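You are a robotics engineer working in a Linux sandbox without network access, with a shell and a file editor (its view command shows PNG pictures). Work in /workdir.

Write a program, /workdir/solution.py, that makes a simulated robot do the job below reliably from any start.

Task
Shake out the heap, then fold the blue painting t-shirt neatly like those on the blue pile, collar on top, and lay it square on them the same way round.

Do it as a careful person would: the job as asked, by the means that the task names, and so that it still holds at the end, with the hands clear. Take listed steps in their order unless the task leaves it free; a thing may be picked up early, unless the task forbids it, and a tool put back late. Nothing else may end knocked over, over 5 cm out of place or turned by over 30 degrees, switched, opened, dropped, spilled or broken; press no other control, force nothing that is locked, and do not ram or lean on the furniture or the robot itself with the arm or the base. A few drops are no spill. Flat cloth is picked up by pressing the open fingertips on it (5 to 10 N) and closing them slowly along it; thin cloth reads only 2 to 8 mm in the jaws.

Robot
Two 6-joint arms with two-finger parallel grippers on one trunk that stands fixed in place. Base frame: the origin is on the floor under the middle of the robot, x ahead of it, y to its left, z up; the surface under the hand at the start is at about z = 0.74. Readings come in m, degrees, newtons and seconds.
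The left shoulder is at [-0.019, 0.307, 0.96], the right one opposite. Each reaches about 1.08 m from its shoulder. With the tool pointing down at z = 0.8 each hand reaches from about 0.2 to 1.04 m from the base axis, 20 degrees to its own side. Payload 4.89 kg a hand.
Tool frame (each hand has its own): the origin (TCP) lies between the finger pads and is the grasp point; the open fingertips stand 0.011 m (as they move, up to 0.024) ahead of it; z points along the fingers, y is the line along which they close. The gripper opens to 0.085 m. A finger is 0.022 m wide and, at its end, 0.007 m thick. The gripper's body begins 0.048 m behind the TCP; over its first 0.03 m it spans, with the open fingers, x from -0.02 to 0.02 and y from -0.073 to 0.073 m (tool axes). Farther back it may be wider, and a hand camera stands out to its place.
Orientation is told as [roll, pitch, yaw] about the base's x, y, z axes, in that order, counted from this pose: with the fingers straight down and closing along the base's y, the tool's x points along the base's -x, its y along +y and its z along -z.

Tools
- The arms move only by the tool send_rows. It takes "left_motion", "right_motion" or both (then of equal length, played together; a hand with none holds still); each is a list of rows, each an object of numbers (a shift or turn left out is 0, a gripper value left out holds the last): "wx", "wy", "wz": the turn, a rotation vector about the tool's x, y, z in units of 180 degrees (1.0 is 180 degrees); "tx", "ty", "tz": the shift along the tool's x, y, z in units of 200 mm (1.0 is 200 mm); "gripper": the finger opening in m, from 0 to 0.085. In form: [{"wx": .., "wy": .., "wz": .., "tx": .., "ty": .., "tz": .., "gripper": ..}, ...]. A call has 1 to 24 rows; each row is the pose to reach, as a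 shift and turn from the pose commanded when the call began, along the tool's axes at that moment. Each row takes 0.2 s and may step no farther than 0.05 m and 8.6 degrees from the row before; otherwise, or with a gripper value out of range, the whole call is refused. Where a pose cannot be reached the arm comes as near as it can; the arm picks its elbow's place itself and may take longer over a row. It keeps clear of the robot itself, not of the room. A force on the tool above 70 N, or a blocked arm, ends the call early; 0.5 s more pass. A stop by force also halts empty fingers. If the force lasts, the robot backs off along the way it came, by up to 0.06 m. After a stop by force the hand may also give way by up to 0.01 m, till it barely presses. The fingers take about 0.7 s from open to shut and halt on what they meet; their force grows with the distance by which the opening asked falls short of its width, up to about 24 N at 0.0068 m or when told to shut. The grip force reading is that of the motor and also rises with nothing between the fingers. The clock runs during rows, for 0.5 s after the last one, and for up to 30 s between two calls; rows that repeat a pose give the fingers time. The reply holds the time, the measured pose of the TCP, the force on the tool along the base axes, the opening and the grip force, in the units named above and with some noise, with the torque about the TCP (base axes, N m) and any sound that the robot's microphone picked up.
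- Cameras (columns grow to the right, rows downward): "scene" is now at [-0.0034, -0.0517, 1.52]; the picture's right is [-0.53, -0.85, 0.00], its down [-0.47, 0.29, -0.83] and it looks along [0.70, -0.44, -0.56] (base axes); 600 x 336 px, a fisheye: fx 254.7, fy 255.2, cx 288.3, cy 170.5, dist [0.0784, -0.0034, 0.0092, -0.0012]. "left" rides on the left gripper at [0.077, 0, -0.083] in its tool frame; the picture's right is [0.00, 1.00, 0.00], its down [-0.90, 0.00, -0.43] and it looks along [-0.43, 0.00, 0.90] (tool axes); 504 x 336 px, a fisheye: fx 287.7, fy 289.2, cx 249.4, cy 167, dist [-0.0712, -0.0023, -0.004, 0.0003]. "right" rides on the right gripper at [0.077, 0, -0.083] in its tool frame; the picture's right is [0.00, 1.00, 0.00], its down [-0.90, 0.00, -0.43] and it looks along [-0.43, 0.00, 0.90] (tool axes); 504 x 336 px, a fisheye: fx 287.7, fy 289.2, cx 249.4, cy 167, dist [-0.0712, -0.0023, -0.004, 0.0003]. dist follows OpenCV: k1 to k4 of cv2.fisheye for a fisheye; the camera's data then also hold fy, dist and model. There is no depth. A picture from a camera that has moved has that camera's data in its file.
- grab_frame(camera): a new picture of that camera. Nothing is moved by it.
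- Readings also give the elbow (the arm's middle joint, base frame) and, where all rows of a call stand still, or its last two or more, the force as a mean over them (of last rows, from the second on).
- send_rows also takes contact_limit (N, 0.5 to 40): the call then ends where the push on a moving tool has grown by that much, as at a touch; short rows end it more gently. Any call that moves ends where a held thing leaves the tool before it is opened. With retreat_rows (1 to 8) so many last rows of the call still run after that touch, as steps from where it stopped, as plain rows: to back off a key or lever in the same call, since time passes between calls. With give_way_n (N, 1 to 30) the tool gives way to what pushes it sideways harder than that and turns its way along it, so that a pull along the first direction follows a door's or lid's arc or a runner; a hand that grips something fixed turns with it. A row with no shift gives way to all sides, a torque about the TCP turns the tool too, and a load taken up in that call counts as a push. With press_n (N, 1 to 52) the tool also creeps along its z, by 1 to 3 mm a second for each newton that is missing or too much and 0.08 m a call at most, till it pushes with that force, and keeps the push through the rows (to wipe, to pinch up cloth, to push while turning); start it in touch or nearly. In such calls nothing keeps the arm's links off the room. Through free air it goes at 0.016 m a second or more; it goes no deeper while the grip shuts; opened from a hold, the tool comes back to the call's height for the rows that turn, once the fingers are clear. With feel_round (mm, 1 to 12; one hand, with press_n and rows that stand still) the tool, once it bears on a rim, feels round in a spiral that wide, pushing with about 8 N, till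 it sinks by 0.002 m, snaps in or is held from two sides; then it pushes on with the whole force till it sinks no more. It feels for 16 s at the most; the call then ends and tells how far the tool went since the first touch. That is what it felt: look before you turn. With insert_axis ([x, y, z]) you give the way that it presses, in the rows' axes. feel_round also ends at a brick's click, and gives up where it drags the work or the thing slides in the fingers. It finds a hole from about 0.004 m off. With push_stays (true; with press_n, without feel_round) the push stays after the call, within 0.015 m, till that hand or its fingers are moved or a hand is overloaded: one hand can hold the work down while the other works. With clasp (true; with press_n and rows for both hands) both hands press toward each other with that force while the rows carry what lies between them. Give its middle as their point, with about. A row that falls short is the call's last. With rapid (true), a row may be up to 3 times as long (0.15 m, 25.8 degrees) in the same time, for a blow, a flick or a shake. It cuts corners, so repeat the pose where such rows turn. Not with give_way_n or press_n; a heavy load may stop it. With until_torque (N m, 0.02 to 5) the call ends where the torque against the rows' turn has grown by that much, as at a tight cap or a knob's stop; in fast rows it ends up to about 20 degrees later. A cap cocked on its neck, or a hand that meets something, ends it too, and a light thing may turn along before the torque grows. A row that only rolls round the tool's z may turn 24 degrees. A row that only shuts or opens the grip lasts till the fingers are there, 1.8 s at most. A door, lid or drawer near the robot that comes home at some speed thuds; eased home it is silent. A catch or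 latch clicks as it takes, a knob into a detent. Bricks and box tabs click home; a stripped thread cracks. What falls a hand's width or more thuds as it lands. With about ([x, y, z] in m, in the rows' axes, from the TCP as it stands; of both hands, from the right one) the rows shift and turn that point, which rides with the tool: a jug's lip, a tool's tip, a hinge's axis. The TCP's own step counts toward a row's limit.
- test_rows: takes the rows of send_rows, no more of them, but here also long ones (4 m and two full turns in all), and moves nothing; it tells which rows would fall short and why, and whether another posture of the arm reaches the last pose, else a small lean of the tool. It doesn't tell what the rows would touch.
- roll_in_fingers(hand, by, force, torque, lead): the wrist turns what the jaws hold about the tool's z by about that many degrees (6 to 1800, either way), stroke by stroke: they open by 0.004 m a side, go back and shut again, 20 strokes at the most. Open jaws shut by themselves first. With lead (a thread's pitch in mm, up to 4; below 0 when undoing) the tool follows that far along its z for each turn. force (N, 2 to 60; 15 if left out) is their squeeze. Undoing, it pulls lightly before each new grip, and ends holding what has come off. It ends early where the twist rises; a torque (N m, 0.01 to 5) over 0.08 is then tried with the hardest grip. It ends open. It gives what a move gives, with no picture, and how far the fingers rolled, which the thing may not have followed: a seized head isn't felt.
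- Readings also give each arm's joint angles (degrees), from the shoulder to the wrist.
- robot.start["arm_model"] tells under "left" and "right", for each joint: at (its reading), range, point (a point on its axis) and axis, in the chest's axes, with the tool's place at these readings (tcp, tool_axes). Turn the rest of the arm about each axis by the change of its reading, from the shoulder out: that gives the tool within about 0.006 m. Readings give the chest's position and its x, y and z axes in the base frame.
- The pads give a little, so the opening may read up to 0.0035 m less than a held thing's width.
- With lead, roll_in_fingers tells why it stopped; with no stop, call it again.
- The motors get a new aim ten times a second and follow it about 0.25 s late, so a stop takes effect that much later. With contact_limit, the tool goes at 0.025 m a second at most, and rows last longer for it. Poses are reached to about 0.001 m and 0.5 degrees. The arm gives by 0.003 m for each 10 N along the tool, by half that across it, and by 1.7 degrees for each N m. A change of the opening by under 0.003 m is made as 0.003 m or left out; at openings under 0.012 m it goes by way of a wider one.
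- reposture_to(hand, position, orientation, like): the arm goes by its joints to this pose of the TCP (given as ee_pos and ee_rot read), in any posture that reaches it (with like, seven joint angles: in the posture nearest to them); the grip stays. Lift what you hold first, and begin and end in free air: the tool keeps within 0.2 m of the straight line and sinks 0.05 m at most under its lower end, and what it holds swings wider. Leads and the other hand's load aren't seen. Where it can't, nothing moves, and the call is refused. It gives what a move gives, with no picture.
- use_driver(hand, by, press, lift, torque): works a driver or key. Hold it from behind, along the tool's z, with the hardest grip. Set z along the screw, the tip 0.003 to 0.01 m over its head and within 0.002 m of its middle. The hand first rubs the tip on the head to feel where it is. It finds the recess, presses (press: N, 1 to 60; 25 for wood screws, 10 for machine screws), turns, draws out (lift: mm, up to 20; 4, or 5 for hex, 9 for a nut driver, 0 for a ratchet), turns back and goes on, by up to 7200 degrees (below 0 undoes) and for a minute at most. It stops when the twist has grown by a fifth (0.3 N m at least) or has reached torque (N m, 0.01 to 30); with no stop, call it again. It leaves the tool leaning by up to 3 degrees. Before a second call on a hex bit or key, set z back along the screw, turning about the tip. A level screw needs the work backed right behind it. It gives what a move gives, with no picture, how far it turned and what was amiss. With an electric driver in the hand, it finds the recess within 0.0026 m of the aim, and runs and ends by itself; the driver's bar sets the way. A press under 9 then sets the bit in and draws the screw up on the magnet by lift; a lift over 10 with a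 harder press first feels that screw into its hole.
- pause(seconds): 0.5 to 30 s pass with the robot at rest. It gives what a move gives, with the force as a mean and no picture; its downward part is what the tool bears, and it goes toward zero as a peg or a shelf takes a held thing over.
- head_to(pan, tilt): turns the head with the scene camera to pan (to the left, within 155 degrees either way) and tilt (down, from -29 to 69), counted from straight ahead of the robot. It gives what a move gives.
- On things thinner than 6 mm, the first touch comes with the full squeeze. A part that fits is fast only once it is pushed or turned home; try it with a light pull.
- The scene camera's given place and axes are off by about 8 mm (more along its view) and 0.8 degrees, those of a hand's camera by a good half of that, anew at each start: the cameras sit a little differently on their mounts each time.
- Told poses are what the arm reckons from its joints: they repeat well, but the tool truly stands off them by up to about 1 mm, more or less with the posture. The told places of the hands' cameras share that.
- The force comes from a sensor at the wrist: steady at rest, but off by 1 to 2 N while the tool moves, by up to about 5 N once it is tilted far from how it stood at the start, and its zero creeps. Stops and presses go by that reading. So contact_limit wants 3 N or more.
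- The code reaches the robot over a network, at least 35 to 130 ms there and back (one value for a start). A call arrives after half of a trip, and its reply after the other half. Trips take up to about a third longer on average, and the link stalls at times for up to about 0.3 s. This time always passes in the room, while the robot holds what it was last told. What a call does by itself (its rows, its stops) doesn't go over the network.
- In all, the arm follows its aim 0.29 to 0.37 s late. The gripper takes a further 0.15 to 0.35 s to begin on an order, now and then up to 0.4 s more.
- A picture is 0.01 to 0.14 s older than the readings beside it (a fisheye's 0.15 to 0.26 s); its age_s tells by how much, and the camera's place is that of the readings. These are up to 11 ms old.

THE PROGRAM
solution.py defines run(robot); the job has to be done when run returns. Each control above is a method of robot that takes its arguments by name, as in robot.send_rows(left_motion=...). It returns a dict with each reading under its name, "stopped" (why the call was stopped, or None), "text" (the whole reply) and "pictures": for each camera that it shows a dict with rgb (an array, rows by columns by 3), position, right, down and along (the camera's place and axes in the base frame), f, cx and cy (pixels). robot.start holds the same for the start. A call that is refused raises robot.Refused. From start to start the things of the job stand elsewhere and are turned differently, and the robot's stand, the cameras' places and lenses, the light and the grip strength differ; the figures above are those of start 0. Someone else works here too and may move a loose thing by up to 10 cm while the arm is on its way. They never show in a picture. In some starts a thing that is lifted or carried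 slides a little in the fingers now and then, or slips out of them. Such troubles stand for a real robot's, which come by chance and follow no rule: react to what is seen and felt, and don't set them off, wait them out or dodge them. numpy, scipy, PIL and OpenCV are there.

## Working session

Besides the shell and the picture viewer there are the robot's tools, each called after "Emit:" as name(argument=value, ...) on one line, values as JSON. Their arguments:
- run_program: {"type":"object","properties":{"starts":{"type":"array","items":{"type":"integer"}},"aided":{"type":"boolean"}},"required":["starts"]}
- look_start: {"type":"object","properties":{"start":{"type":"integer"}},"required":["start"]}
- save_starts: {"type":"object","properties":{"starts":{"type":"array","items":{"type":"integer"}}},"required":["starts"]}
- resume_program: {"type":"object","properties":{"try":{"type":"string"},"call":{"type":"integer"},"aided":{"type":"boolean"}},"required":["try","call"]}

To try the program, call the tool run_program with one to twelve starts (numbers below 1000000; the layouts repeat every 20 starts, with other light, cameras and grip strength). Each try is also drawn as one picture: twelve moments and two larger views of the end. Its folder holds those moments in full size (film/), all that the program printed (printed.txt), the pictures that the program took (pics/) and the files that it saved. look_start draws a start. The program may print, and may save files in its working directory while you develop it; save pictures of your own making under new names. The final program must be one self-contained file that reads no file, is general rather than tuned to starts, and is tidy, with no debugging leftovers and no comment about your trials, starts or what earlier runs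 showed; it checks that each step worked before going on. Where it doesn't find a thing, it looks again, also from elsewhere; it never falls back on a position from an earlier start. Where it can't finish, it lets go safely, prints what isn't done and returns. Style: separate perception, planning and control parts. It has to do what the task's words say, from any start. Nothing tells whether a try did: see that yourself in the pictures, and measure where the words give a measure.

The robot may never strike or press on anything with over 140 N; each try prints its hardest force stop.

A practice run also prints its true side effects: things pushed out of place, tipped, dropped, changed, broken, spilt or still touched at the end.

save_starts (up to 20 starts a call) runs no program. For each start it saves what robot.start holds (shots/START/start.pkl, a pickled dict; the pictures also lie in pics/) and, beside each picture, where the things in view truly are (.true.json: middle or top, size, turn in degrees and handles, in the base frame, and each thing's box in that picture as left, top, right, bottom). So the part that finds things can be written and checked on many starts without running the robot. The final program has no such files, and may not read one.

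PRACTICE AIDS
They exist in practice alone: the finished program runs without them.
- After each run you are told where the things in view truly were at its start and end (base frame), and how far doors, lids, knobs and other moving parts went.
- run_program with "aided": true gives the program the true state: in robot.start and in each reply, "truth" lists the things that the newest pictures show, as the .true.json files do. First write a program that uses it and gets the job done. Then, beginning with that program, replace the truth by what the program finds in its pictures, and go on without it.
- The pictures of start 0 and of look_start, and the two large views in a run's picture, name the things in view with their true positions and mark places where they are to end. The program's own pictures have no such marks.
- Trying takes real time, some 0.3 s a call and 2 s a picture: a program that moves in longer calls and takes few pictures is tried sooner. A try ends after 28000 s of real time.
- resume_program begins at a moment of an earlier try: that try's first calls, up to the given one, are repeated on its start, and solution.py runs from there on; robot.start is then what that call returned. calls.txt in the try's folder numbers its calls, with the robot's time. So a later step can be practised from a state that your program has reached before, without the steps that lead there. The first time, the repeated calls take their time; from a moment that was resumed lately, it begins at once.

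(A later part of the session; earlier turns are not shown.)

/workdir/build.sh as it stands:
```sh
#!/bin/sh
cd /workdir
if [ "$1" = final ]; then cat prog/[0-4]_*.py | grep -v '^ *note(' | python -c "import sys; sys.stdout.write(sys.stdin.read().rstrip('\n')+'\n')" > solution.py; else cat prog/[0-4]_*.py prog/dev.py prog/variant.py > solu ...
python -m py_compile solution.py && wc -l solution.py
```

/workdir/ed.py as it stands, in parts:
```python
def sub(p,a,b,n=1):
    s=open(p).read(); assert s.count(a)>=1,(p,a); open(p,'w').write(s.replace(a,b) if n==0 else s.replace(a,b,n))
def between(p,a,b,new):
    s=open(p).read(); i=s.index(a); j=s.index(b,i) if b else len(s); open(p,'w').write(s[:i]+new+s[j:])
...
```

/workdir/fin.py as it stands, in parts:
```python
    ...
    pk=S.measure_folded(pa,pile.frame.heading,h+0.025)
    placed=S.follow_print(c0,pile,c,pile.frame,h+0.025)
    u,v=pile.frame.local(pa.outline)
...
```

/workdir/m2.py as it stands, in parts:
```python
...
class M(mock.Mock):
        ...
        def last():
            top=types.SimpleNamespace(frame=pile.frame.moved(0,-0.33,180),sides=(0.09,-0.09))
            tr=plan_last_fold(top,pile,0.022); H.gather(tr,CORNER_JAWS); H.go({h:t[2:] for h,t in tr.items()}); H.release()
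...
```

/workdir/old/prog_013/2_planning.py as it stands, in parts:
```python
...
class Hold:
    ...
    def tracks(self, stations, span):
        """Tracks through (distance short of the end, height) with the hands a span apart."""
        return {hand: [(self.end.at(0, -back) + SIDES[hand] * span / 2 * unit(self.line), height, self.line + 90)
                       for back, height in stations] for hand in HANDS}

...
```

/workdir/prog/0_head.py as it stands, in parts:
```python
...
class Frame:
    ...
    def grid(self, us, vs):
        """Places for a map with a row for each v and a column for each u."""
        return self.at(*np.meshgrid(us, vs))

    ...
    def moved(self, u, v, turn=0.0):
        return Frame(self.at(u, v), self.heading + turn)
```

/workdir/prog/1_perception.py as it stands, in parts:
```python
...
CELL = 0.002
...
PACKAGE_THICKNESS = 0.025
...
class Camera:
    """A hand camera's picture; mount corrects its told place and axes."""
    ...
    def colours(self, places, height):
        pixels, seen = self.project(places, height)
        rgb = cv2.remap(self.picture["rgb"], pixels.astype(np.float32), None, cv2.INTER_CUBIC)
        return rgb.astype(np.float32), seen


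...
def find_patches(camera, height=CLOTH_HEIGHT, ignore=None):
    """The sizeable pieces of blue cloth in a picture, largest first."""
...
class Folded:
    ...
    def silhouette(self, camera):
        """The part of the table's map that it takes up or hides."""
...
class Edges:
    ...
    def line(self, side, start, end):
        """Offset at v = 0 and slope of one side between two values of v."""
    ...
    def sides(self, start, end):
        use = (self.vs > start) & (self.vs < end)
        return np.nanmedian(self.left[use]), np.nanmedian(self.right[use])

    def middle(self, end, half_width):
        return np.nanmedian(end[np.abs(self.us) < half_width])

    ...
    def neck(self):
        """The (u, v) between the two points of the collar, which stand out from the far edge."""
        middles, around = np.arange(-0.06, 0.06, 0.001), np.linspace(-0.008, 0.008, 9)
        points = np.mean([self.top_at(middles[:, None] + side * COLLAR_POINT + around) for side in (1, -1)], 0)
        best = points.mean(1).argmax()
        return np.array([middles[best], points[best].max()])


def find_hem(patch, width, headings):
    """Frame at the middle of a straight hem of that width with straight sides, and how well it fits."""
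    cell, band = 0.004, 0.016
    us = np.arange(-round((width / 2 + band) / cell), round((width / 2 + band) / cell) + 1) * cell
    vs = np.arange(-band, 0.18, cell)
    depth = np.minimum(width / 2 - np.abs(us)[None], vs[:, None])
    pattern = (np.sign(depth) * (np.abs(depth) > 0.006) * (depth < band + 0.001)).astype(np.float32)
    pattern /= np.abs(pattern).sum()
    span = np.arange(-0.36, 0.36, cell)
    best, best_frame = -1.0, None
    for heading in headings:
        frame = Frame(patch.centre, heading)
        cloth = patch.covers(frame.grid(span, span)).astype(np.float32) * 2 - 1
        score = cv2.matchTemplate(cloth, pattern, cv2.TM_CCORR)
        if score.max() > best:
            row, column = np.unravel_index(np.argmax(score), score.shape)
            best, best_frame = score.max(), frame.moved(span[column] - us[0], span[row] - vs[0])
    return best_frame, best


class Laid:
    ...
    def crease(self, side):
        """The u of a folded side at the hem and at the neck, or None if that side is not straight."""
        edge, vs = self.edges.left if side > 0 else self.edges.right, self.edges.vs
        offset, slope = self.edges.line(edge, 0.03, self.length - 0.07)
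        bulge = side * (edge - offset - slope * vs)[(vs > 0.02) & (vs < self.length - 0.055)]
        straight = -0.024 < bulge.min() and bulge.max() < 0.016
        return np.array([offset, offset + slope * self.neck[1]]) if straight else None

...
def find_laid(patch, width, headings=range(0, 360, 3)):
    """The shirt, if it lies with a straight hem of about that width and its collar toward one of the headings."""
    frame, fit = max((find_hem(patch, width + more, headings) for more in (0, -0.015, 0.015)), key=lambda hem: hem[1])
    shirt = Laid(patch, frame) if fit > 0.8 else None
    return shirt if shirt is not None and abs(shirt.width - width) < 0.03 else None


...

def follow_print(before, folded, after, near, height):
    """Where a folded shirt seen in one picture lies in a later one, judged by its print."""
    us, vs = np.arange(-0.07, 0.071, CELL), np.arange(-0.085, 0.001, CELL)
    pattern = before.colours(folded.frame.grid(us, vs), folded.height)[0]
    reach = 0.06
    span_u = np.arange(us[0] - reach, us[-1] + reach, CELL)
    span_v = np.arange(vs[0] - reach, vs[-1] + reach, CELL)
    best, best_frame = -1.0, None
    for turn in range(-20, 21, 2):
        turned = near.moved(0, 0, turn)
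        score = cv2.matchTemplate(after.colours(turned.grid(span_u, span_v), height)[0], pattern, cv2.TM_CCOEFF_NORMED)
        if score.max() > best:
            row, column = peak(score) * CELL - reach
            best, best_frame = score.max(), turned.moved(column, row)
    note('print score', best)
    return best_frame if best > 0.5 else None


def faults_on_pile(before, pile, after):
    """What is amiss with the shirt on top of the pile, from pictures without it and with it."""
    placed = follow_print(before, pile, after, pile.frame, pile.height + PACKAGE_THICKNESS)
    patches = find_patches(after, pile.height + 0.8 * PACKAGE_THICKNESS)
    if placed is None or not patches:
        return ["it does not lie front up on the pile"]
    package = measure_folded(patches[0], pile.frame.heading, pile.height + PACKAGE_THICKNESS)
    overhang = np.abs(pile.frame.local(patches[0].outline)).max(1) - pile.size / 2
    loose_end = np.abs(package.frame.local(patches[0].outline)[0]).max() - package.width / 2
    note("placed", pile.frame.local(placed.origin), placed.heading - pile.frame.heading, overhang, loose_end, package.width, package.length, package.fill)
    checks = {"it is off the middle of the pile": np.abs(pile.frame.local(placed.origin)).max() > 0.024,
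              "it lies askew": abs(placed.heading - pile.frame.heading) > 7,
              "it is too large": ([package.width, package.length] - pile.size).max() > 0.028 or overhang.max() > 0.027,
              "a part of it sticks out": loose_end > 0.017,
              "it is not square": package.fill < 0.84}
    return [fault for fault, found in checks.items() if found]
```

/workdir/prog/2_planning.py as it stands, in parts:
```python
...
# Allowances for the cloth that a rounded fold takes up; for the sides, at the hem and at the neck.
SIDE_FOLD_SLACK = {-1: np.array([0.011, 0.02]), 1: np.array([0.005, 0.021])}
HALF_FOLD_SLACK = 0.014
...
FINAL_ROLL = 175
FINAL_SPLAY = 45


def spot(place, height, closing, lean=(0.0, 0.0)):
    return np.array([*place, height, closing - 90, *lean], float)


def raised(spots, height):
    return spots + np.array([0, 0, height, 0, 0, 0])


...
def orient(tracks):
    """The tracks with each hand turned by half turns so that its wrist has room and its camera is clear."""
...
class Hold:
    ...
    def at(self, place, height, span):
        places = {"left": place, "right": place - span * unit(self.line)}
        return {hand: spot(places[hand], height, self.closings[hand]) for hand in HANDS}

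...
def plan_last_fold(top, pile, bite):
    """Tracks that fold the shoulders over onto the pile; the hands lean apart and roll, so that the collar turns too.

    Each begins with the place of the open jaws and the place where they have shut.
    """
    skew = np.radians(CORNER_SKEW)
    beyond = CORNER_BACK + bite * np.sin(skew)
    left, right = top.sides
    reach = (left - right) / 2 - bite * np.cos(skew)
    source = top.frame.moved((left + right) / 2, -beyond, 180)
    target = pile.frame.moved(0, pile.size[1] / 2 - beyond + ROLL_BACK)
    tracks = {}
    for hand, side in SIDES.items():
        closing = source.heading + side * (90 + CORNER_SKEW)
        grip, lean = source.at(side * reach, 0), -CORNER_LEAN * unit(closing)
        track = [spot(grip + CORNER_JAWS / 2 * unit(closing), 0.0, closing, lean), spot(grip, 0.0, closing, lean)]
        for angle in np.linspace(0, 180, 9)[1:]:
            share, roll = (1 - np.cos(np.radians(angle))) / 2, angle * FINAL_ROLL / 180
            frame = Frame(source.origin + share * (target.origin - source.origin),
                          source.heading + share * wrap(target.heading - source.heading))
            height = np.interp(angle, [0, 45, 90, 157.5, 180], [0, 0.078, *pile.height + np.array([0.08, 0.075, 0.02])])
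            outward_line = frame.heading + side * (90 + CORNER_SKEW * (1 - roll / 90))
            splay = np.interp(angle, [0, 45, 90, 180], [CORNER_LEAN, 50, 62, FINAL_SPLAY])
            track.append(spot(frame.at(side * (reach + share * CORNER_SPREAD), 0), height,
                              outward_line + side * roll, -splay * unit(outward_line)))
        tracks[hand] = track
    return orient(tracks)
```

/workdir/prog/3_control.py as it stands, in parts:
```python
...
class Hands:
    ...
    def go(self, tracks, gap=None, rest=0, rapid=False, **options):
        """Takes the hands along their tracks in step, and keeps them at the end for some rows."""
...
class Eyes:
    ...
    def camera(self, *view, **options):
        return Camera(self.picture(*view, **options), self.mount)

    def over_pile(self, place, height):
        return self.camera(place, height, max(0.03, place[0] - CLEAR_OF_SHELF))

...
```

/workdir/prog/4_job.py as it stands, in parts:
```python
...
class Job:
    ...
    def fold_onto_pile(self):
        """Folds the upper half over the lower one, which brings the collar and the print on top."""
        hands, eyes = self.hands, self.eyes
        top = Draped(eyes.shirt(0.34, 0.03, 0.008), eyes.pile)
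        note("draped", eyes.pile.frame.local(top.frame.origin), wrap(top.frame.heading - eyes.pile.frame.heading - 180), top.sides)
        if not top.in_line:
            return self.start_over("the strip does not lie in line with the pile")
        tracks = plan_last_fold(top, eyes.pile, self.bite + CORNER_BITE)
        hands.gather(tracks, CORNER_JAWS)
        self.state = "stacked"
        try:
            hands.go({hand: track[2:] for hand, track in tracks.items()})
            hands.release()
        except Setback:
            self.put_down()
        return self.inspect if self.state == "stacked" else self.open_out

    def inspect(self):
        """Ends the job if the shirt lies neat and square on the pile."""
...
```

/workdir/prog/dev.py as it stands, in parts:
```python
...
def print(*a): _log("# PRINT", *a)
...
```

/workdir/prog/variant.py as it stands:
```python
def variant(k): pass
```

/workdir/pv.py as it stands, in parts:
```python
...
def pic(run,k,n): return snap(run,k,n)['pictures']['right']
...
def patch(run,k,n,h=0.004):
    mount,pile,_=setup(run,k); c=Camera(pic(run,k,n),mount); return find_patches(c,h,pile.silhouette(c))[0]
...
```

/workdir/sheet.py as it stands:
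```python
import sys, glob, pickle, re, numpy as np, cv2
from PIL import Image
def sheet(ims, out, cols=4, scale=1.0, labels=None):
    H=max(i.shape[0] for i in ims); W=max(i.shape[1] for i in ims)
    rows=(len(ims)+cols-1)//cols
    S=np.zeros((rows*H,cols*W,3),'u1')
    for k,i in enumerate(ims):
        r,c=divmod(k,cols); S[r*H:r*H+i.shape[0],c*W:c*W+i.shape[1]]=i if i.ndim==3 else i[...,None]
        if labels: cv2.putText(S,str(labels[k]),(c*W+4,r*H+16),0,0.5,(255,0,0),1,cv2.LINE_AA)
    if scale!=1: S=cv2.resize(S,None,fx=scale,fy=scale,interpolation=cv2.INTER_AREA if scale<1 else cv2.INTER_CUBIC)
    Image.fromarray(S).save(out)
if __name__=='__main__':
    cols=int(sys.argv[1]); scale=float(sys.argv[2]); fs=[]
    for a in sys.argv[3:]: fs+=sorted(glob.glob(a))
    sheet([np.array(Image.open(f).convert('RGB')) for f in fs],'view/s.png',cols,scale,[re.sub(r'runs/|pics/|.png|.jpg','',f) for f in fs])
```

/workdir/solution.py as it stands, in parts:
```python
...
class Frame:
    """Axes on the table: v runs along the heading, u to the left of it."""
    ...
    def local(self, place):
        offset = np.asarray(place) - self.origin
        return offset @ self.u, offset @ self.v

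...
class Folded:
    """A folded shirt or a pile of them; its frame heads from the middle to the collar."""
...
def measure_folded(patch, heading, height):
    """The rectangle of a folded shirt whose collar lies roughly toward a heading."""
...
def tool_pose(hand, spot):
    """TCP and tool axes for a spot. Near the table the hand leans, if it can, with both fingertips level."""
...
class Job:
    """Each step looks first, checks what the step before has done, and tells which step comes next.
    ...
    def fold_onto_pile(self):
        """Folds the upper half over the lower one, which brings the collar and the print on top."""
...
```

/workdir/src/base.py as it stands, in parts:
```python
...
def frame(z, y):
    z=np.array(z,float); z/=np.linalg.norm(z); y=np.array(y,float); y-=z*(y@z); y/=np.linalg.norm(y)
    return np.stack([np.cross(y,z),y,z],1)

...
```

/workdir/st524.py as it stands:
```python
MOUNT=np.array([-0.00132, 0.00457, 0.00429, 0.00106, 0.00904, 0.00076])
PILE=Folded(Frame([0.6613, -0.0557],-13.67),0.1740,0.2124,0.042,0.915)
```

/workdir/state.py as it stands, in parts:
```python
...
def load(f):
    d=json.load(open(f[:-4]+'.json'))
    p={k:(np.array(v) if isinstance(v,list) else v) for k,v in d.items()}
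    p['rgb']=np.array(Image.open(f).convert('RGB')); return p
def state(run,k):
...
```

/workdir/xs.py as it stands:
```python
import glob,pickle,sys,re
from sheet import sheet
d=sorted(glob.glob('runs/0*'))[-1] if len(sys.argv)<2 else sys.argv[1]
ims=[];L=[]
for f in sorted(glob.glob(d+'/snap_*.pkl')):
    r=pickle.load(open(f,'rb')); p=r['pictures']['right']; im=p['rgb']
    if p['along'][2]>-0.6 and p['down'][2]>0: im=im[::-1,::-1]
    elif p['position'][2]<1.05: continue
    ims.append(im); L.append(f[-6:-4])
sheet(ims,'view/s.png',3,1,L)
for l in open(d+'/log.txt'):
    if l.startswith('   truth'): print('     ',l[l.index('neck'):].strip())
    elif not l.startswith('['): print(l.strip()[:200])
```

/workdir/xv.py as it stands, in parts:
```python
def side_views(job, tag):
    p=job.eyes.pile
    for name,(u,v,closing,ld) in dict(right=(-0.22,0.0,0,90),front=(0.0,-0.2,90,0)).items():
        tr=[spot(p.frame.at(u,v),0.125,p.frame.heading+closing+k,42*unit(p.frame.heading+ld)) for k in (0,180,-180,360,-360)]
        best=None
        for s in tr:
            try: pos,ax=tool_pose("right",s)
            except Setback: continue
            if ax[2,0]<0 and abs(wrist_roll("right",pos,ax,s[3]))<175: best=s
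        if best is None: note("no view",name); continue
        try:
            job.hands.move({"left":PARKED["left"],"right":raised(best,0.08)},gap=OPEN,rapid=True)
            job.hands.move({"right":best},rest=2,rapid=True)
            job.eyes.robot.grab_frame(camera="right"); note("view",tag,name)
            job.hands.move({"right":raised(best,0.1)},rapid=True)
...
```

```bash
cd /workdir && cat > bias.py <<'EOF'
import sys,glob,numpy as np,cv2
from state import *
from sheet import sheet
ims=[];L=[]
for d in sorted(glob.glob('runs/024_start*')):
    k=d.split('start')[1]; m,p=state('024',k)
    P=[load(f) for f in sorted(glob.glob(d+'/pics/*_right.png'))][8:]
    out=[]; last={}
    for i,q in enumerate(P):
        c=S.Camera(q,m); pa=S.find_patches(c,0.004,p.silhouette(c))
        if not pa or not pa[0].whole: continue
        for name,w,hs in (('flat',0.315,-82),('half',0.245,-82),('strip',0.175,-82),('turned',0.175,182)):
            try: s=S.find_laid(pa[0],w,hs+np.arange(-21,22,3))
            except S.Setback: continue
            if s is not None and s.length>0.38: last[name]=s
    t=k
    if 'flat' in last: t+=' flat w %.3f neck %+.3f'%(last['flat'].width,last['flat'].neck[0])
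    if 'half' in last:
        s=last['half']; cr=s.crease(-1)
        if cr is not None: t+=' | half: neck-crease %.3f  hem: mid-crease %.3f'%(s.neck[0]-cr[1], 0.315/2-(s.edges.sides(0.03,0.1)[0]-cr[0]) +0.315/2-0.315/2)
    for n in ('strip','turned'):
        if n in last:
            s=last[n]; a,b=s.crease(1),s.crease(-1)
            if a is not None and b is not None: t+=' | %s: near %.3f far %.3f w %.3f %.3f'%(n,s.neck[0]-b[1],a[1]-s.neck[0],*(a-b))
    print(t)
    if 'turned' in last:
        s=last['turned']; im=s.patch.camera.colours(s.frame.grid(-np.arange(-0.13,0.13,0.0012),np.arange(0.47,-0.03,-0.0012)),0.004)[0].clip(0,255).astype('u1').copy()
        cv2.line(im,(108,0),(108,500),(255,0,0)); ims.append(im); L.append(k)
sheet(ims,'view/s.png',6,1,L)
EOF
python bias.py
```

```text
500 flat w 0.316 neck -0.006 | half: neck-crease 0.088  hem: mid-crease -0.093 | strip: near 0.087 far 0.091 w 0.178 0.178 | turned: near 0.092 far 0.091 w 0.168 0.183
501 flat w 0.322 neck +0.006 | half: neck-crease 0.079  hem: mid-crease -0.092 | strip: near 0.084 far 0.095 w 0.173 0.179 | turned: near 0.085 far 0.093 w 0.178 0.178
503 flat w 0.322 neck +0.004 | half: neck-crease 0.082  hem: mid-crease -0.089 | strip: near 0.086 far 0.100 w 0.166 0.187 | turned: near 0.089 far 0.097 w 0.166 0.187
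506 flat w 0.322 neck +0.004 | half: neck-crease 0.080  hem: mid-crease -0.076 | strip: near 0.076 far 0.091 w 0.188 0.167 | turned: near 0.076 far 0.092 w 0.183 0.168
507 flat w 0.324 neck +0.000 | half: neck-crease 0.077  hem: mid-crease -0.090 | strip: near 0.087 far 0.092 w 0.184 0.179 | turned: near 0.086 far 0.096 w 0.182 0.182
510 flat w 0.318 neck +0.005 | half: neck-crease 0.077  hem: mid-crease -0.092 | strip: near 0.080 far 0.098 w 0.173 0.178 | turned: near 0.085 far 0.096 w 0.171 0.181
512 flat w 0.322 neck +0.002 | half: neck-crease 0.083  hem: mid-crease -0.089 | strip: near 0.088 far 0.093 w 0.176 0.181 | turned: near 0.089 far 0.092 w 0.175 0.181
515 flat w 0.322 neck +0.002 | half: neck-crease 0.076  hem: mid-crease -0.083 | strip: near 0.079 far 0.095 w 0.174 0.174 | turned: near 0.081 far 0.095 w 0.166 0.176
524 flat w 0.318 neck +0.002 | half: neck-crease 0.072  hem: mid-crease -0.088 | strip: near 0.078 far 0.089 w 0.166 0.166 | turned: near 0.079 far 0.094 w 0.162 0.173
533 flat w 0.318 neck +0.006 | half: neck-crease 0.078  hem: mid-crease -0.086 | strip: near 0.080 far 0.089 w 0.174 0.168 | turned: near 0.085 far 0.088 w 0.168 0.173
536 flat w 0.316 neck +0.004 | half: neck-crease 0.068  hem: mid-crease -0.085 | strip: near 0.072 far 0.091 w 0.167 0.162 | turned: near 0.077 far 0.090 w 0.162 0.167
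539 flat w 0.322 neck +0.004 | half: neck-crease 0.085  hem: mid-crease -0.083 | strip: near 0.089 far 0.083 w 0.177 0.172 | turned: near 0.087 far 0.087 w 0.174 0.174
```

View /workdir/view/s.png

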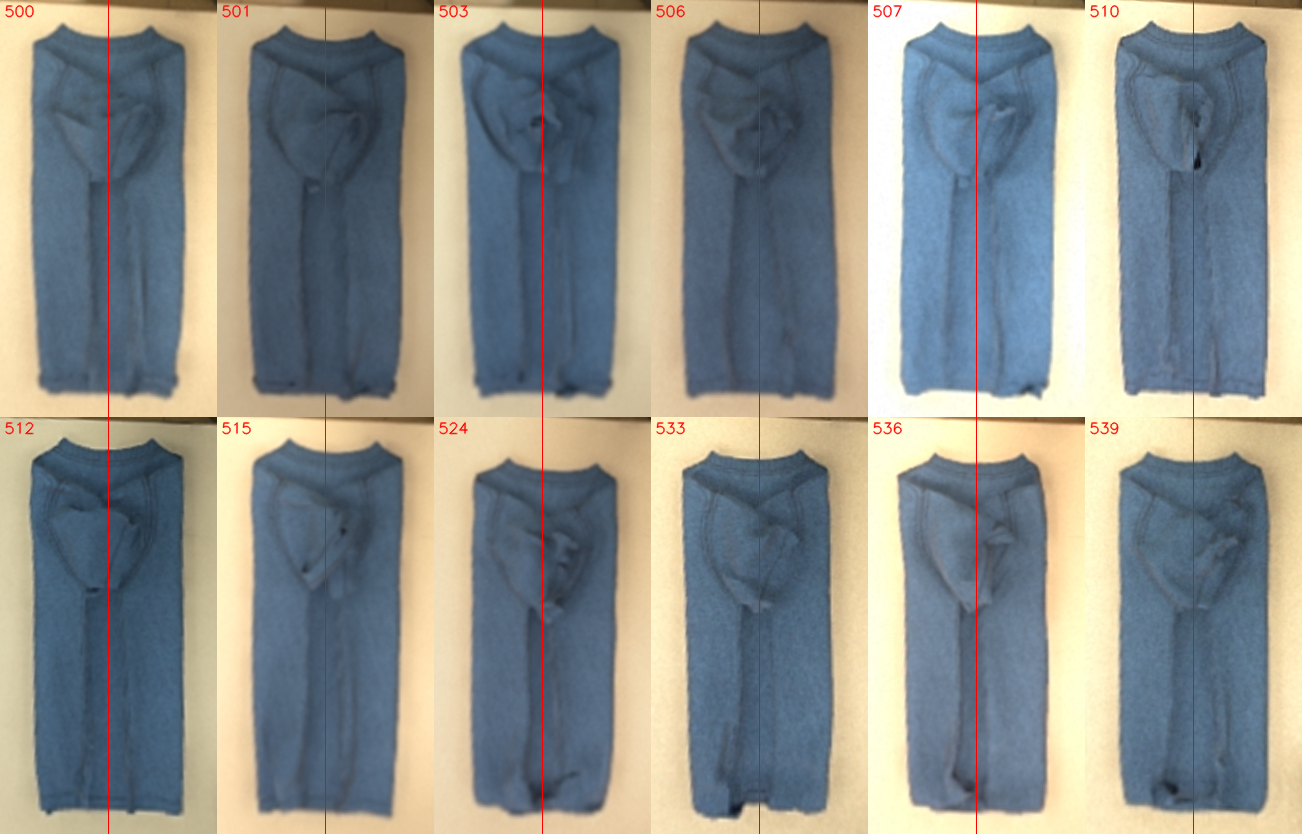

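```bash
cd /workdir && cat ed.py; cat > e29.py <<'EOF'
from ed import *
sub(L,'''SIDE_FOLD_SLACK = {-1: np.array([0.011, 0.02]),''','''SIDE_FOLD_SLACK = {-1: np.array([0.011, 0.025]),''')
sub(L,'''FINAL_SPLAY = 45
''','''FINAL_SPLAY = 45

# The pats that smooth the folded shirt; their rows are shares of its length, from its middle.
PAT_ROWS = (-0.42, -0.21, 0.0, 0.19, 0.35)
PAT_JAWS = 0.05
PAT_LIFT = 0.055
PRESSED_THICKNESS = 0.004
''')
sub(L,'''        tracks[hand] = track
    return orient(tracks)
''','''        tracks[hand] = track
    return orient(tracks)


def plan_pats(pile):
    """The track that pats the shirt on the pile flat, row by row from its fold toward the collar."""
    track = []
    for row, share in enumerate(PAT_ROWS):
        for side in (1, -1) if row % 2 else (-1, 1):
            place = pile.frame.at(side * pile.width / 4, share * pile.length)
            down = spot(place, pile.height + PRESSED_THICKNESS, pile.frame.heading + 90)
            up = raised(down, PAT_LIFT)
            track += [up, up, down, down, up, up]
    return orient({"right": track})
''')
sub(J,'''        return self.inspect if self.state == "stacked" else self.open_out

''','''        return self.smooth if self.state == "stacked" else self.open_out

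    def smooth(self):
        """Pats the shirt flat, if it lies front up on the pile."""
        eyes, pile = self.eyes, self.eyes.pile
        placed = find_on_pile(eyes.pile_seen_by, pile, eyes.over_pile(pile.frame.origin, 0.28))
        if placed is not None and self.misses < 2:
            self.hands.go(plan_pats(pile), gap=PAT_JAWS)
        return self.inspect

''')
between(P,'def follow_print(','    best, best_frame = -1.0, None\n    for turn','''def find_on_pile(before, pile, after):
    """The frame of a shirt laid on the pile, judged by its print from pictures without it and with it, or None."""
    us, vs = np.arange(-0.07, 0.071, CELL), np.arange(-0.085, 0.001, CELL)
    pattern = before.colours(pile.frame.grid(us, vs), pile.height)[0]
    reach, height = 0.06, pile.height + PACKAGE_THICKNESS
    span_u = np.arange(us[0] - reach, us[-1] + reach, CELL)
    span_v = np.arange(vs[0] - reach, vs[-1] + reach, CELL)
''')
sub(P,'turned = near.moved(0, 0, turn)','turned = pile.frame.moved(0, 0, turn)')
sub(P,'placed = follow_print(before, pile, after, pile.frame, pile.height + PACKAGE_THICKNESS)','placed = find_on_pile(before, pile, after)')
EOF
python e29.py; grep -n "follow_print" prog/*; sed -n '/^def find_on_pile/,/^def faults_on_pile/p' prog/1_perception.py; diff <(cat old/prog_024/[0-4]*) <(cat prog/[0-4]*) | head -120
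```

```text
def sub(p,a,b,n=1):
    s=open(p).read(); assert s.count(a)>=1,(p,a); open(p,'w').write(s.replace(a,b) if n==0 else s.replace(a,b,n))
def between(p,a,b,new):
    s=open(p).read(); i=s.index(a); j=s.index(b,i) if b else len(s); open(p,'w').write(s[:i]+new+s[j:])
H,P,L,C,J=[f'/workdir/prog/{n}.py' for n in ('0_head','1_perception','2_planning','3_control','4_job')]
def find_on_pile(before, pile, after):
    """The frame of a shirt laid on the pile, judged by its print from pictures without it and with it, or None."""
    us, vs = np.arange(-0.07, 0.071, CELL), np.arange(-0.085, 0.001, CELL)
    pattern = before.colours(pile.frame.grid(us, vs), pile.height)[0]
    reach, height = 0.06, pile.height + PACKAGE_THICKNESS
    span_u = np.arange(us[0] - reach, us[-1] + reach, CELL)
    span_v = np.arange(vs[0] - reach, vs[-1] + reach, CELL)
    best, best_frame = -1.0, None
    for turn in range(-20, 21, 2):
        turned = pile.frame.moved(0, 0, turn)
        score = cv2.matchTemplate(after.colours(turned.grid(span_u, span_v), height)[0], pattern, cv2.TM_CCOEFF_NORMED)
        if score.max() > best:
            row, column = peak(score) * CELL - reach
            best, best_frame = score.max(), turned.moved(column, row)
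    note('print score', best)
    return best_frame if best > 0.5 else None


def faults_on_pile(before, pile, after):
426,427c426,427
< def follow_print(before, folded, after, near, height):
<     """Where a folded shirt seen in one picture lies in a later one, judged by its print."""
---
> def find_on_pile(before, pile, after):
>     """The frame of a shirt laid on the pile, judged by its print from pictures without it and with it, or None."""
429,430c429,430
<     pattern = before.colours(folded.frame.grid(us, vs), folded.height)[0]
<     reach = 0.06
---
>     pattern = before.colours(pile.frame.grid(us, vs), pile.height)[0]
>     reach, height = 0.06, pile.height + PACKAGE_THICKNESS
435c435
<         turned = near.moved(0, 0, turn)
---
>         turned = pile.frame.moved(0, 0, turn)
446c446
<     placed = follow_print(before, pile, after, pile.frame, pile.height + PACKAGE_THICKNESS)
---
>     placed = find_on_pile(before, pile, after)
499c499
< SIDE_FOLD_SLACK = {-1: np.array([0.011, 0.02]), 1: np.array([0.005, 0.021])}
---
> SIDE_FOLD_SLACK = {-1: np.array([0.011, 0.025]), 1: np.array([0.005, 0.021])}
517a518,523
> # The pats that smooth the folded shirt; their rows are shares of its length, from its middle.
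> PAT_ROWS = (-0.42, -0.21, 0.0, 0.19, 0.35)
> PAT_JAWS = 0.05
> PAT_LIFT = 0.055
> PRESSED_THICKNESS = 0.004
> 
865a872,883
> def plan_pats(pile):
>     """The track that pats the shirt on the pile flat, row by row from its fold toward the collar."""
>     track = []
>     for row, share in enumerate(PAT_ROWS):
>         for side in (1, -1) if row % 2 else (-1, 1):
>             place = pile.frame.at(side * pile.width / 4, share * pile.length)
>             down = spot(place, pile.height + PRESSED_THICKNESS, pile.frame.heading + 90)
>             up = raised(down, PAT_LIFT)
>             track += [up, up, down, down, up, up]
>     return orient({"right": track})
> 
> 
1346c1364,1372
<         return self.inspect if self.state == "stacked" else self.open_out
---
>         return self.smooth if self.state == "stacked" else self.open_out
> 
>     def smooth(self):
>         """Pats the shirt flat, if it lies front up on the pile."""
>         eyes, pile = self.eyes, self.eyes.pile
>         placed = find_on_pile(eyes.pile_seen_by, pile, eyes.over_pile(pile.frame.origin, 0.28))
>         if placed is not None and self.misses < 2:
>             self.hands.go(plan_pats(pile), gap=PAT_JAWS)
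>         return self.inspect
```

```bash
cd /workdir && python - <<'EOF'
from pv import *
import json
for k in range(20):
    T=None
    for f in glob.glob(f'shots/{k}/pics/*.true.json'):
        t=[x for x in json.load(open(f))['things'] if x['name'].startswith('folded')]
        if t: T=max(t,key=lambda x:x['centre'][2]) if T is None or max(x['centre'][2] for x in t)>T['centre'][2] else T
    p=Folded(Frame(T['centre'][:2],T['yaw']+90),0.176,0.214,0.042,0.9)
    for d in ((0,0),(0.06,0.05),(0.08,0)):
        q=Folded(Frame(p.frame.origin+d,p.frame.heading),0.176,0.214,0.042,0.9)
        try:
            tr=plan_pats(q)['right']; A=[tool_pose('right',s)[1] for s in tr]
            print(k if d==(0,0) else '',q.frame.origin.round(2),int(q.frame.heading),'yaw',int(tr[0][3]),'lean %.0f tilt %.2f'%(max(np.degrees(np.arccos(min(1,-a[2,2]))) for a in A),max(abs(a[2,1]) for a in A)),end=' | ')
        except Setback as e: print('FAIL',e,end=' | ')
    print()
EOF
cat > x1.py <<'EOF'
def _run(robot):
    global PAT_ROWS
    job=Job(robot); job.eyes.mount=MOUNT; job.eyes.pile=p=PILE; job.eyes.shirt_place=p.frame.at(0,-0.2)
    hands=job.hands
    job.fold_onto_pile()
    job.eyes.over_pile(p.frame.origin,0.28)
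    hands.go(plan_pats(p), gap=PAT_JAWS)
    job.eyes.over_pile(p.frame.origin,0.28)
    side_views(job,"after 1")
    job.eyes.over_pile(p.frame.origin,0.28)
    PAT_ROWS=(-0.32,-0.1,0.1,0.27)
    hands.go(plan_pats(p), gap=0.025)
    job.eyes.over_pile(p.frame.origin,0.28)
    side_views(job,"after 2")
EOF
cat prog/[0-4]_*.py prog/dev.py prog/variant.py st524.py xv.py x1.py > solution.py; python -m py_compile solution.py
```

```text
0 [ 0.7  -0.02] -7 yaw -7 lean 0 tilt 0.00 |  [0.76 0.03] -7 yaw -7 lean 6 tilt 0.05 |  [ 0.78 -0.02] -7 yaw -7 lean 4 tilt 0.03 | 
1 [ 0.81 -0.12] 2 yaw 2 lean 0 tilt 0.00 |  [ 0.87 -0.07] 2 yaw 2 lean 15 tilt 0.06 |  [ 0.89 -0.12] 2 yaw 2 lean 15 tilt 0.05 | 
Traceback (most recent call last):
  File "<stdin>", line 8, in <module>
TypeError: 'NoneType' object is not subscriptable
```

Emit:
resume_program(try="024_start524", call=137, aided=true)

```text
start 524: the program ran to its end; ended at 349 s after 42 calls; force stops 0; side effects: none; picture: runs/027_start524/film.png
truly, at the start (base frame, m): blue painting t-shirt middle [0.598, -0.369, 0.772], its own corners (two of the hem, then the upper outer ends) [[0.519, -0.376, 0.741], [0.591, -0.367, 0.741], [0.647, -0.468, 0.741], [0.543, -0.294, 0.741]], the middle of its top edge [0.682, -0.394, 0.745], 20% lying open; folded blue t-shirt middle [0.663, -0.058, 0.771], turned -105.0 degrees; folded blue t-shirt middle [0.672, -0.058, 0.75], turned -108.0 degrees
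truly, at the end (base frame, m): blue painting t-shirt middle [0.651, -0.055, 0.793], its own corners (two of the hem, then the upper outer ends) [[0.709, -0.071, 0.788], [0.714, -0.074, 0.785], [0.675, -0.047, 0.789], [0.677, -0.088, 0.801]], the middle of its top edge [0.77, -0.068, 0.783], 28% lying open; folded blue t-shirt middle [0.663, -0.058, 0.771], turned -105.0 degrees; folded blue t-shirt middle [0.672, -0.058, 0.75], turned -108.0 degrees
```

```bash
cd /workdir; cp old/solution_024.py solution.py; python xs.py; grep "^\[" runs/027_start524/log.txt | sed 's/_run_module.*_run //' | cut -c1-150 | sed -n 9,18p
```

```text
# layout 12
snap 1 c2
      neck [0.3460 0.0240 0.7420] open 0.4500 top 0.8160 c [0.5270 -0.0260 0.7660]
# draped [-0.0062 -0.3341] 2.2915 [0.0850 -0.0870]
      neck [0.7620 -0.0720 0.7830] open 0.2600 top 0.8240 c [0.6520 -0.0550 0.7980]
snap 2 c11
      neck [0.7620 -0.0720 0.7830] open 0.2600 top 0.8240 c [0.6520 -0.0550 0.7980]
snap 3 c18
      neck [0.7670 -0.0670 0.7830] open 0.2800 top 0.8140 c [0.6510 -0.0550 0.7940]
snap 4 c21
      neck [0.7670 -0.0670 0.7830] open 0.2800 top 0.8140 c [0.6510 -0.0550 0.7940]
# view after 1 right
snap 5 c25
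      neck [0.7670 -0.0670 0.7830] open 0.2800 top 0.8140 c [0.6510 -0.0550 0.7940]
# view after 1 front
snap 6 c28
      neck [0.7670 -0.0670 0.7830] open 0.2800 top 0.8140 c [0.6510 -0.0550 0.7940]
snap 7 c34
      neck [0.7700 -0.0680 0.7830] open 0.2800 top 0.8120 c [0.6510 -0.0550 0.7930]
snap 8 c37
      neck [0.7700 -0.0680 0.7830] open 0.2800 top 0.8120 c [0.6510 -0.0550 0.7930]
# view after 2 right
snap 9 c41
      neck [0.7700 -0.0680 0.7830] open 0.2800 top 0.8120 c [0.6510 -0.0550 0.7930]
# view after 2 front
[283.7s/174] c10 7 stop: None l: [0.4217, 0.3408, 1.095] [0.0, 0.3, -0.4] F[-0.8, -0.3, 0.6] g0.0847 0.1 r: [0.6309, -0.0566, 1.0438] [0.1, -0.3, 0.0]
[289.3s/202] c12 24 stop: None r: [0.6278, -0.0029, 0.8651] [0.0, 0.4, -13.6] F[-0.7, 0.8, -0.1] g0.05 0.1
[294.8s/244] c13 24 stop: None r: [0.6512, -0.0979, 0.8369] [-0.2, -0.1, -13.6] F[-0.1, 0.7, -1.2] g0.05 0.1
[300.3s/278] c14 24 stop: None r: [0.6892, -0.108, 0.865] [0.3, 0.0, -13.7] F[-0.9, 0.1, -0.3] g0.05 0.1
[305.8s/302] c15 24 stop: None r: [0.7437, -0.0307, 0.865] [-0.1, -0.2, -13.6] F[-0.3, 0.4, -0.9] g0.05 0.1
[306.6s/302] c16 1 stop: None r: [0.7447, -0.0312, 0.8651] [0.1, 0.2, -13.6] F[-0.4, 0.2, -0.9] g0.05 0.0
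[308.1s/304] c17 4 stop: None l: [0.42, 0.3395, 1.0936] [0.2, -0.2, 0.1] F[-0.6, 0.3, 0.4] g0.0847 0.0 r: [0.6303, -0.0547, 1.0447] [-0.2, -0.1, -0.2]
[309.9s/307] c19 5 stop: None l: [0.4202, 0.34, 1.0944] [-0.4, 0.0, 0.0] F[0.0, 0.2, 1.0] g0.0847 0.0 r: [0.606, -0.2853, 0.9699] [-0.2, -42.2, 76.4] 
[311.2s/308] c20 3 stop: None r: [0.6052, -0.2852, 0.8902] [0.2, -41.8, 76.1] F[-0.7, 0.3, -0.4] g0.0847 0.1
[312.1s/312] c22 1 stop: None r: [0.6062, -0.285, 0.9897] [-0.3, -41.8, 76.5] F[-0.4, 0.4, -0.5] g0.0847 0.0
```

View /workdir/view/s.png

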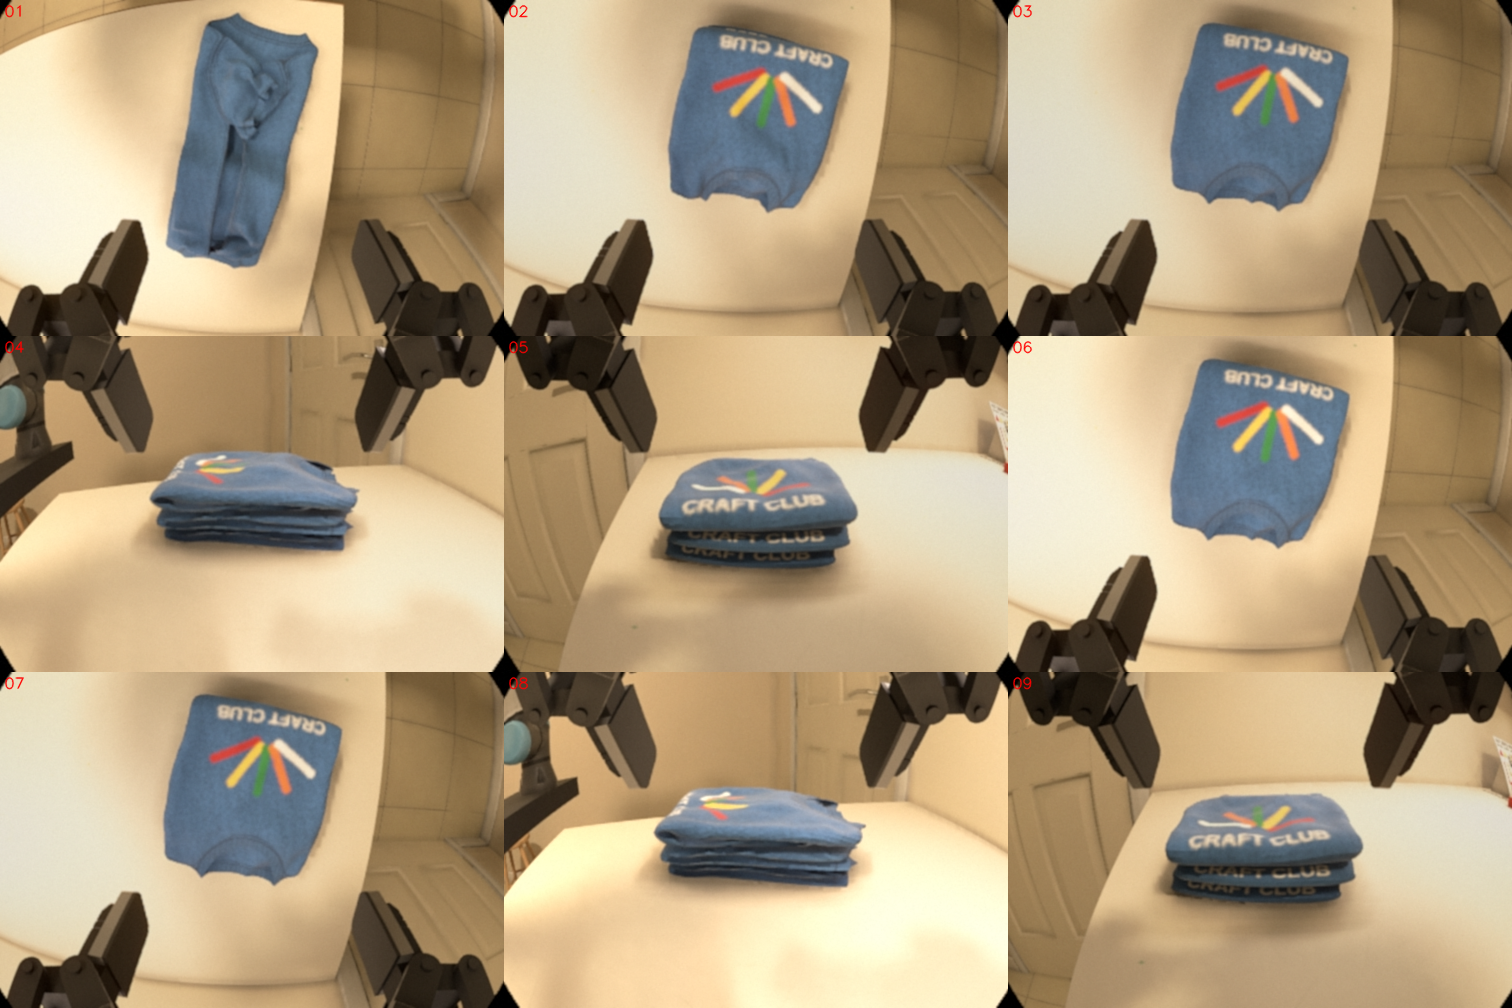

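```bash
cd /workdir && python - <<'EOF'
from pv import *
import json
exec(open('st524.py').read())
for n in (2,3,7):
    c=Camera(pic('027','524',n),MOUNT); pa=find_patches(c,0.062)[0]; pk=measure_folded(pa,PILE.frame.heading,0.067)
    u,v=PILE.frame.local(pa.outline)
    print(n,'%.3f x %.3f fill %.2f'%(pk.width,pk.length,pk.fill),'L %.3f R %.3f far %.3f near %.3f'%(u.max()-0.0945,-u.min()-0.0945,v.max()-0.1145,-v.min()-0.1145))
for x in (0.62,0.72,0.82,0.9):
  for y in (-0.16,-0.06,0.04):
    for h in (-25,0,20):
        q=Folded(Frame((x,y),h),0.176,0.214,0.042,0.9)
        try:
            tr=plan_pats(q)['right']; A=[tool_pose('right',s)[1] for s in tr]
            print((x,y,h),'lean %.0f tilt %.2f'%(max(np.degrees(np.arccos(min(1,-a[2,2]))) for a in A),max(abs(a[2,1]) for a in A)),end=' | ')
        except Setback as e: print('FAIL',e,end=' | ')
    print()
EOF
./build.sh final; awk 'length>120' solution.py; grep -n -E "note\(|open\(|pickle|truth" solution.py
python - <<'EOF'
s=open('/workdir/fin.py').read()
s=s.replace("S.follow_print(c0,pile,c,pile.frame,h+0.025)","S.find_on_pile(c0,pile,c)")
open('/workdir/fin.py','w').write(s)
EOF
python fin.py 024 | head -2
```

```text
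2 0.184 x 0.222 fill 0.85 L 0.001 R -0.002 far 0.000 near -0.008
3 0.184 x 0.222 fill 0.90 L -0.001 R 0.000 far -0.002 near -0.004
7 0.186 x 0.224 fill 0.90 L 0.001 R -0.000 far -0.000 near -0.004
(0.62, -0.16, -25) lean 0 tilt 0.00 | (0.62, -0.16, 0) lean 0 tilt 0.00 | (0.62, -0.16, 20) lean 0 tilt 0.00 | 
(0.62, -0.06, -25) lean 0 tilt 0.00 | (0.62, -0.06, 0) lean 0 tilt 0.00 | (0.62, -0.06, 20) lean 0 tilt 0.00 | 
(0.62, 0.04, -25) lean 0 tilt 0.00 | (0.62, 0.04, 0) lean 0 tilt 0.00 | (0.62, 0.04, 20) lean 0 tilt 0.00 | 
(0.72, -0.16, -25) lean 0 tilt 0.00 | (0.72, -0.16, 0) lean 0 tilt 0.00 | (0.72, -0.16, 20) lean 0 tilt 0.00 | 
(0.72, -0.06, -25) lean 0 tilt 0.00 | (0.72, -0.06, 0) lean 0 tilt 0.00 | (0.72, -0.06, 20) lean 0 tilt 0.00 | 
(0.72, 0.04, -25) lean 0 tilt 0.00 | (0.72, 0.04, 0) lean 0 tilt 0.00 | (0.72, 0.04, 20) lean 0 tilt 0.00 | 
(0.82, -0.16, -25) lean 0 tilt 0.00 | (0.82, -0.16, 0) lean 0 tilt 0.00 | (0.82, -0.16, 20) lean 0 tilt 0.00 | 
(0.82, -0.06, -25) lean 5 tilt 0.06 | (0.82, -0.06, 0) lean 6 tilt 0.03 | (0.82, -0.06, 20) lean 5 tilt 0.01 | 
(0.82, 0.04, -25) lean 18 tilt 0.19 | (0.82, 0.04, 0) lean 17 tilt 0.12 | (0.82, 0.04, 20) lean 16 tilt 0.02 | 
(0.9, -0.16, -25) lean 15 tilt 0.14 | (0.9, -0.16, 0) lean 15 tilt 0.05 | (0.9, -0.16, 20) lean 13 tilt 0.05 | 
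(0.9, -0.06, -25) lean 27 tilt 0.24 | (0.9, -0.06, 0) lean 23 tilt 0.11 | (0.9, -0.06, 20) lean 21 tilt 0.04 | 
(0.9, 0.04, -25) lean 39 tilt 0.39 | (0.9, 0.04, 0) lean 41 tilt 0.22 | (0.9, 0.04, 20) lean 34 tilt 0.03 | 
1405 solution.py
500 pile 0.186 x 0.226 package 0.186 x 0.224 edges vs pile L +0.002 R -0.000 far -0.002 near -0.003 sticks out 0.003 print off +0.004 +0.005 turn +2 fill 0.93
501 pile 0.186 x 0.228 package 0.190 x 0.218 edges vs pile L +0.003 R +0.004 far -0.001 near -0.005 sticks out 0.003 print off +0.004 +0.005 turn +2 fill 0.93
```

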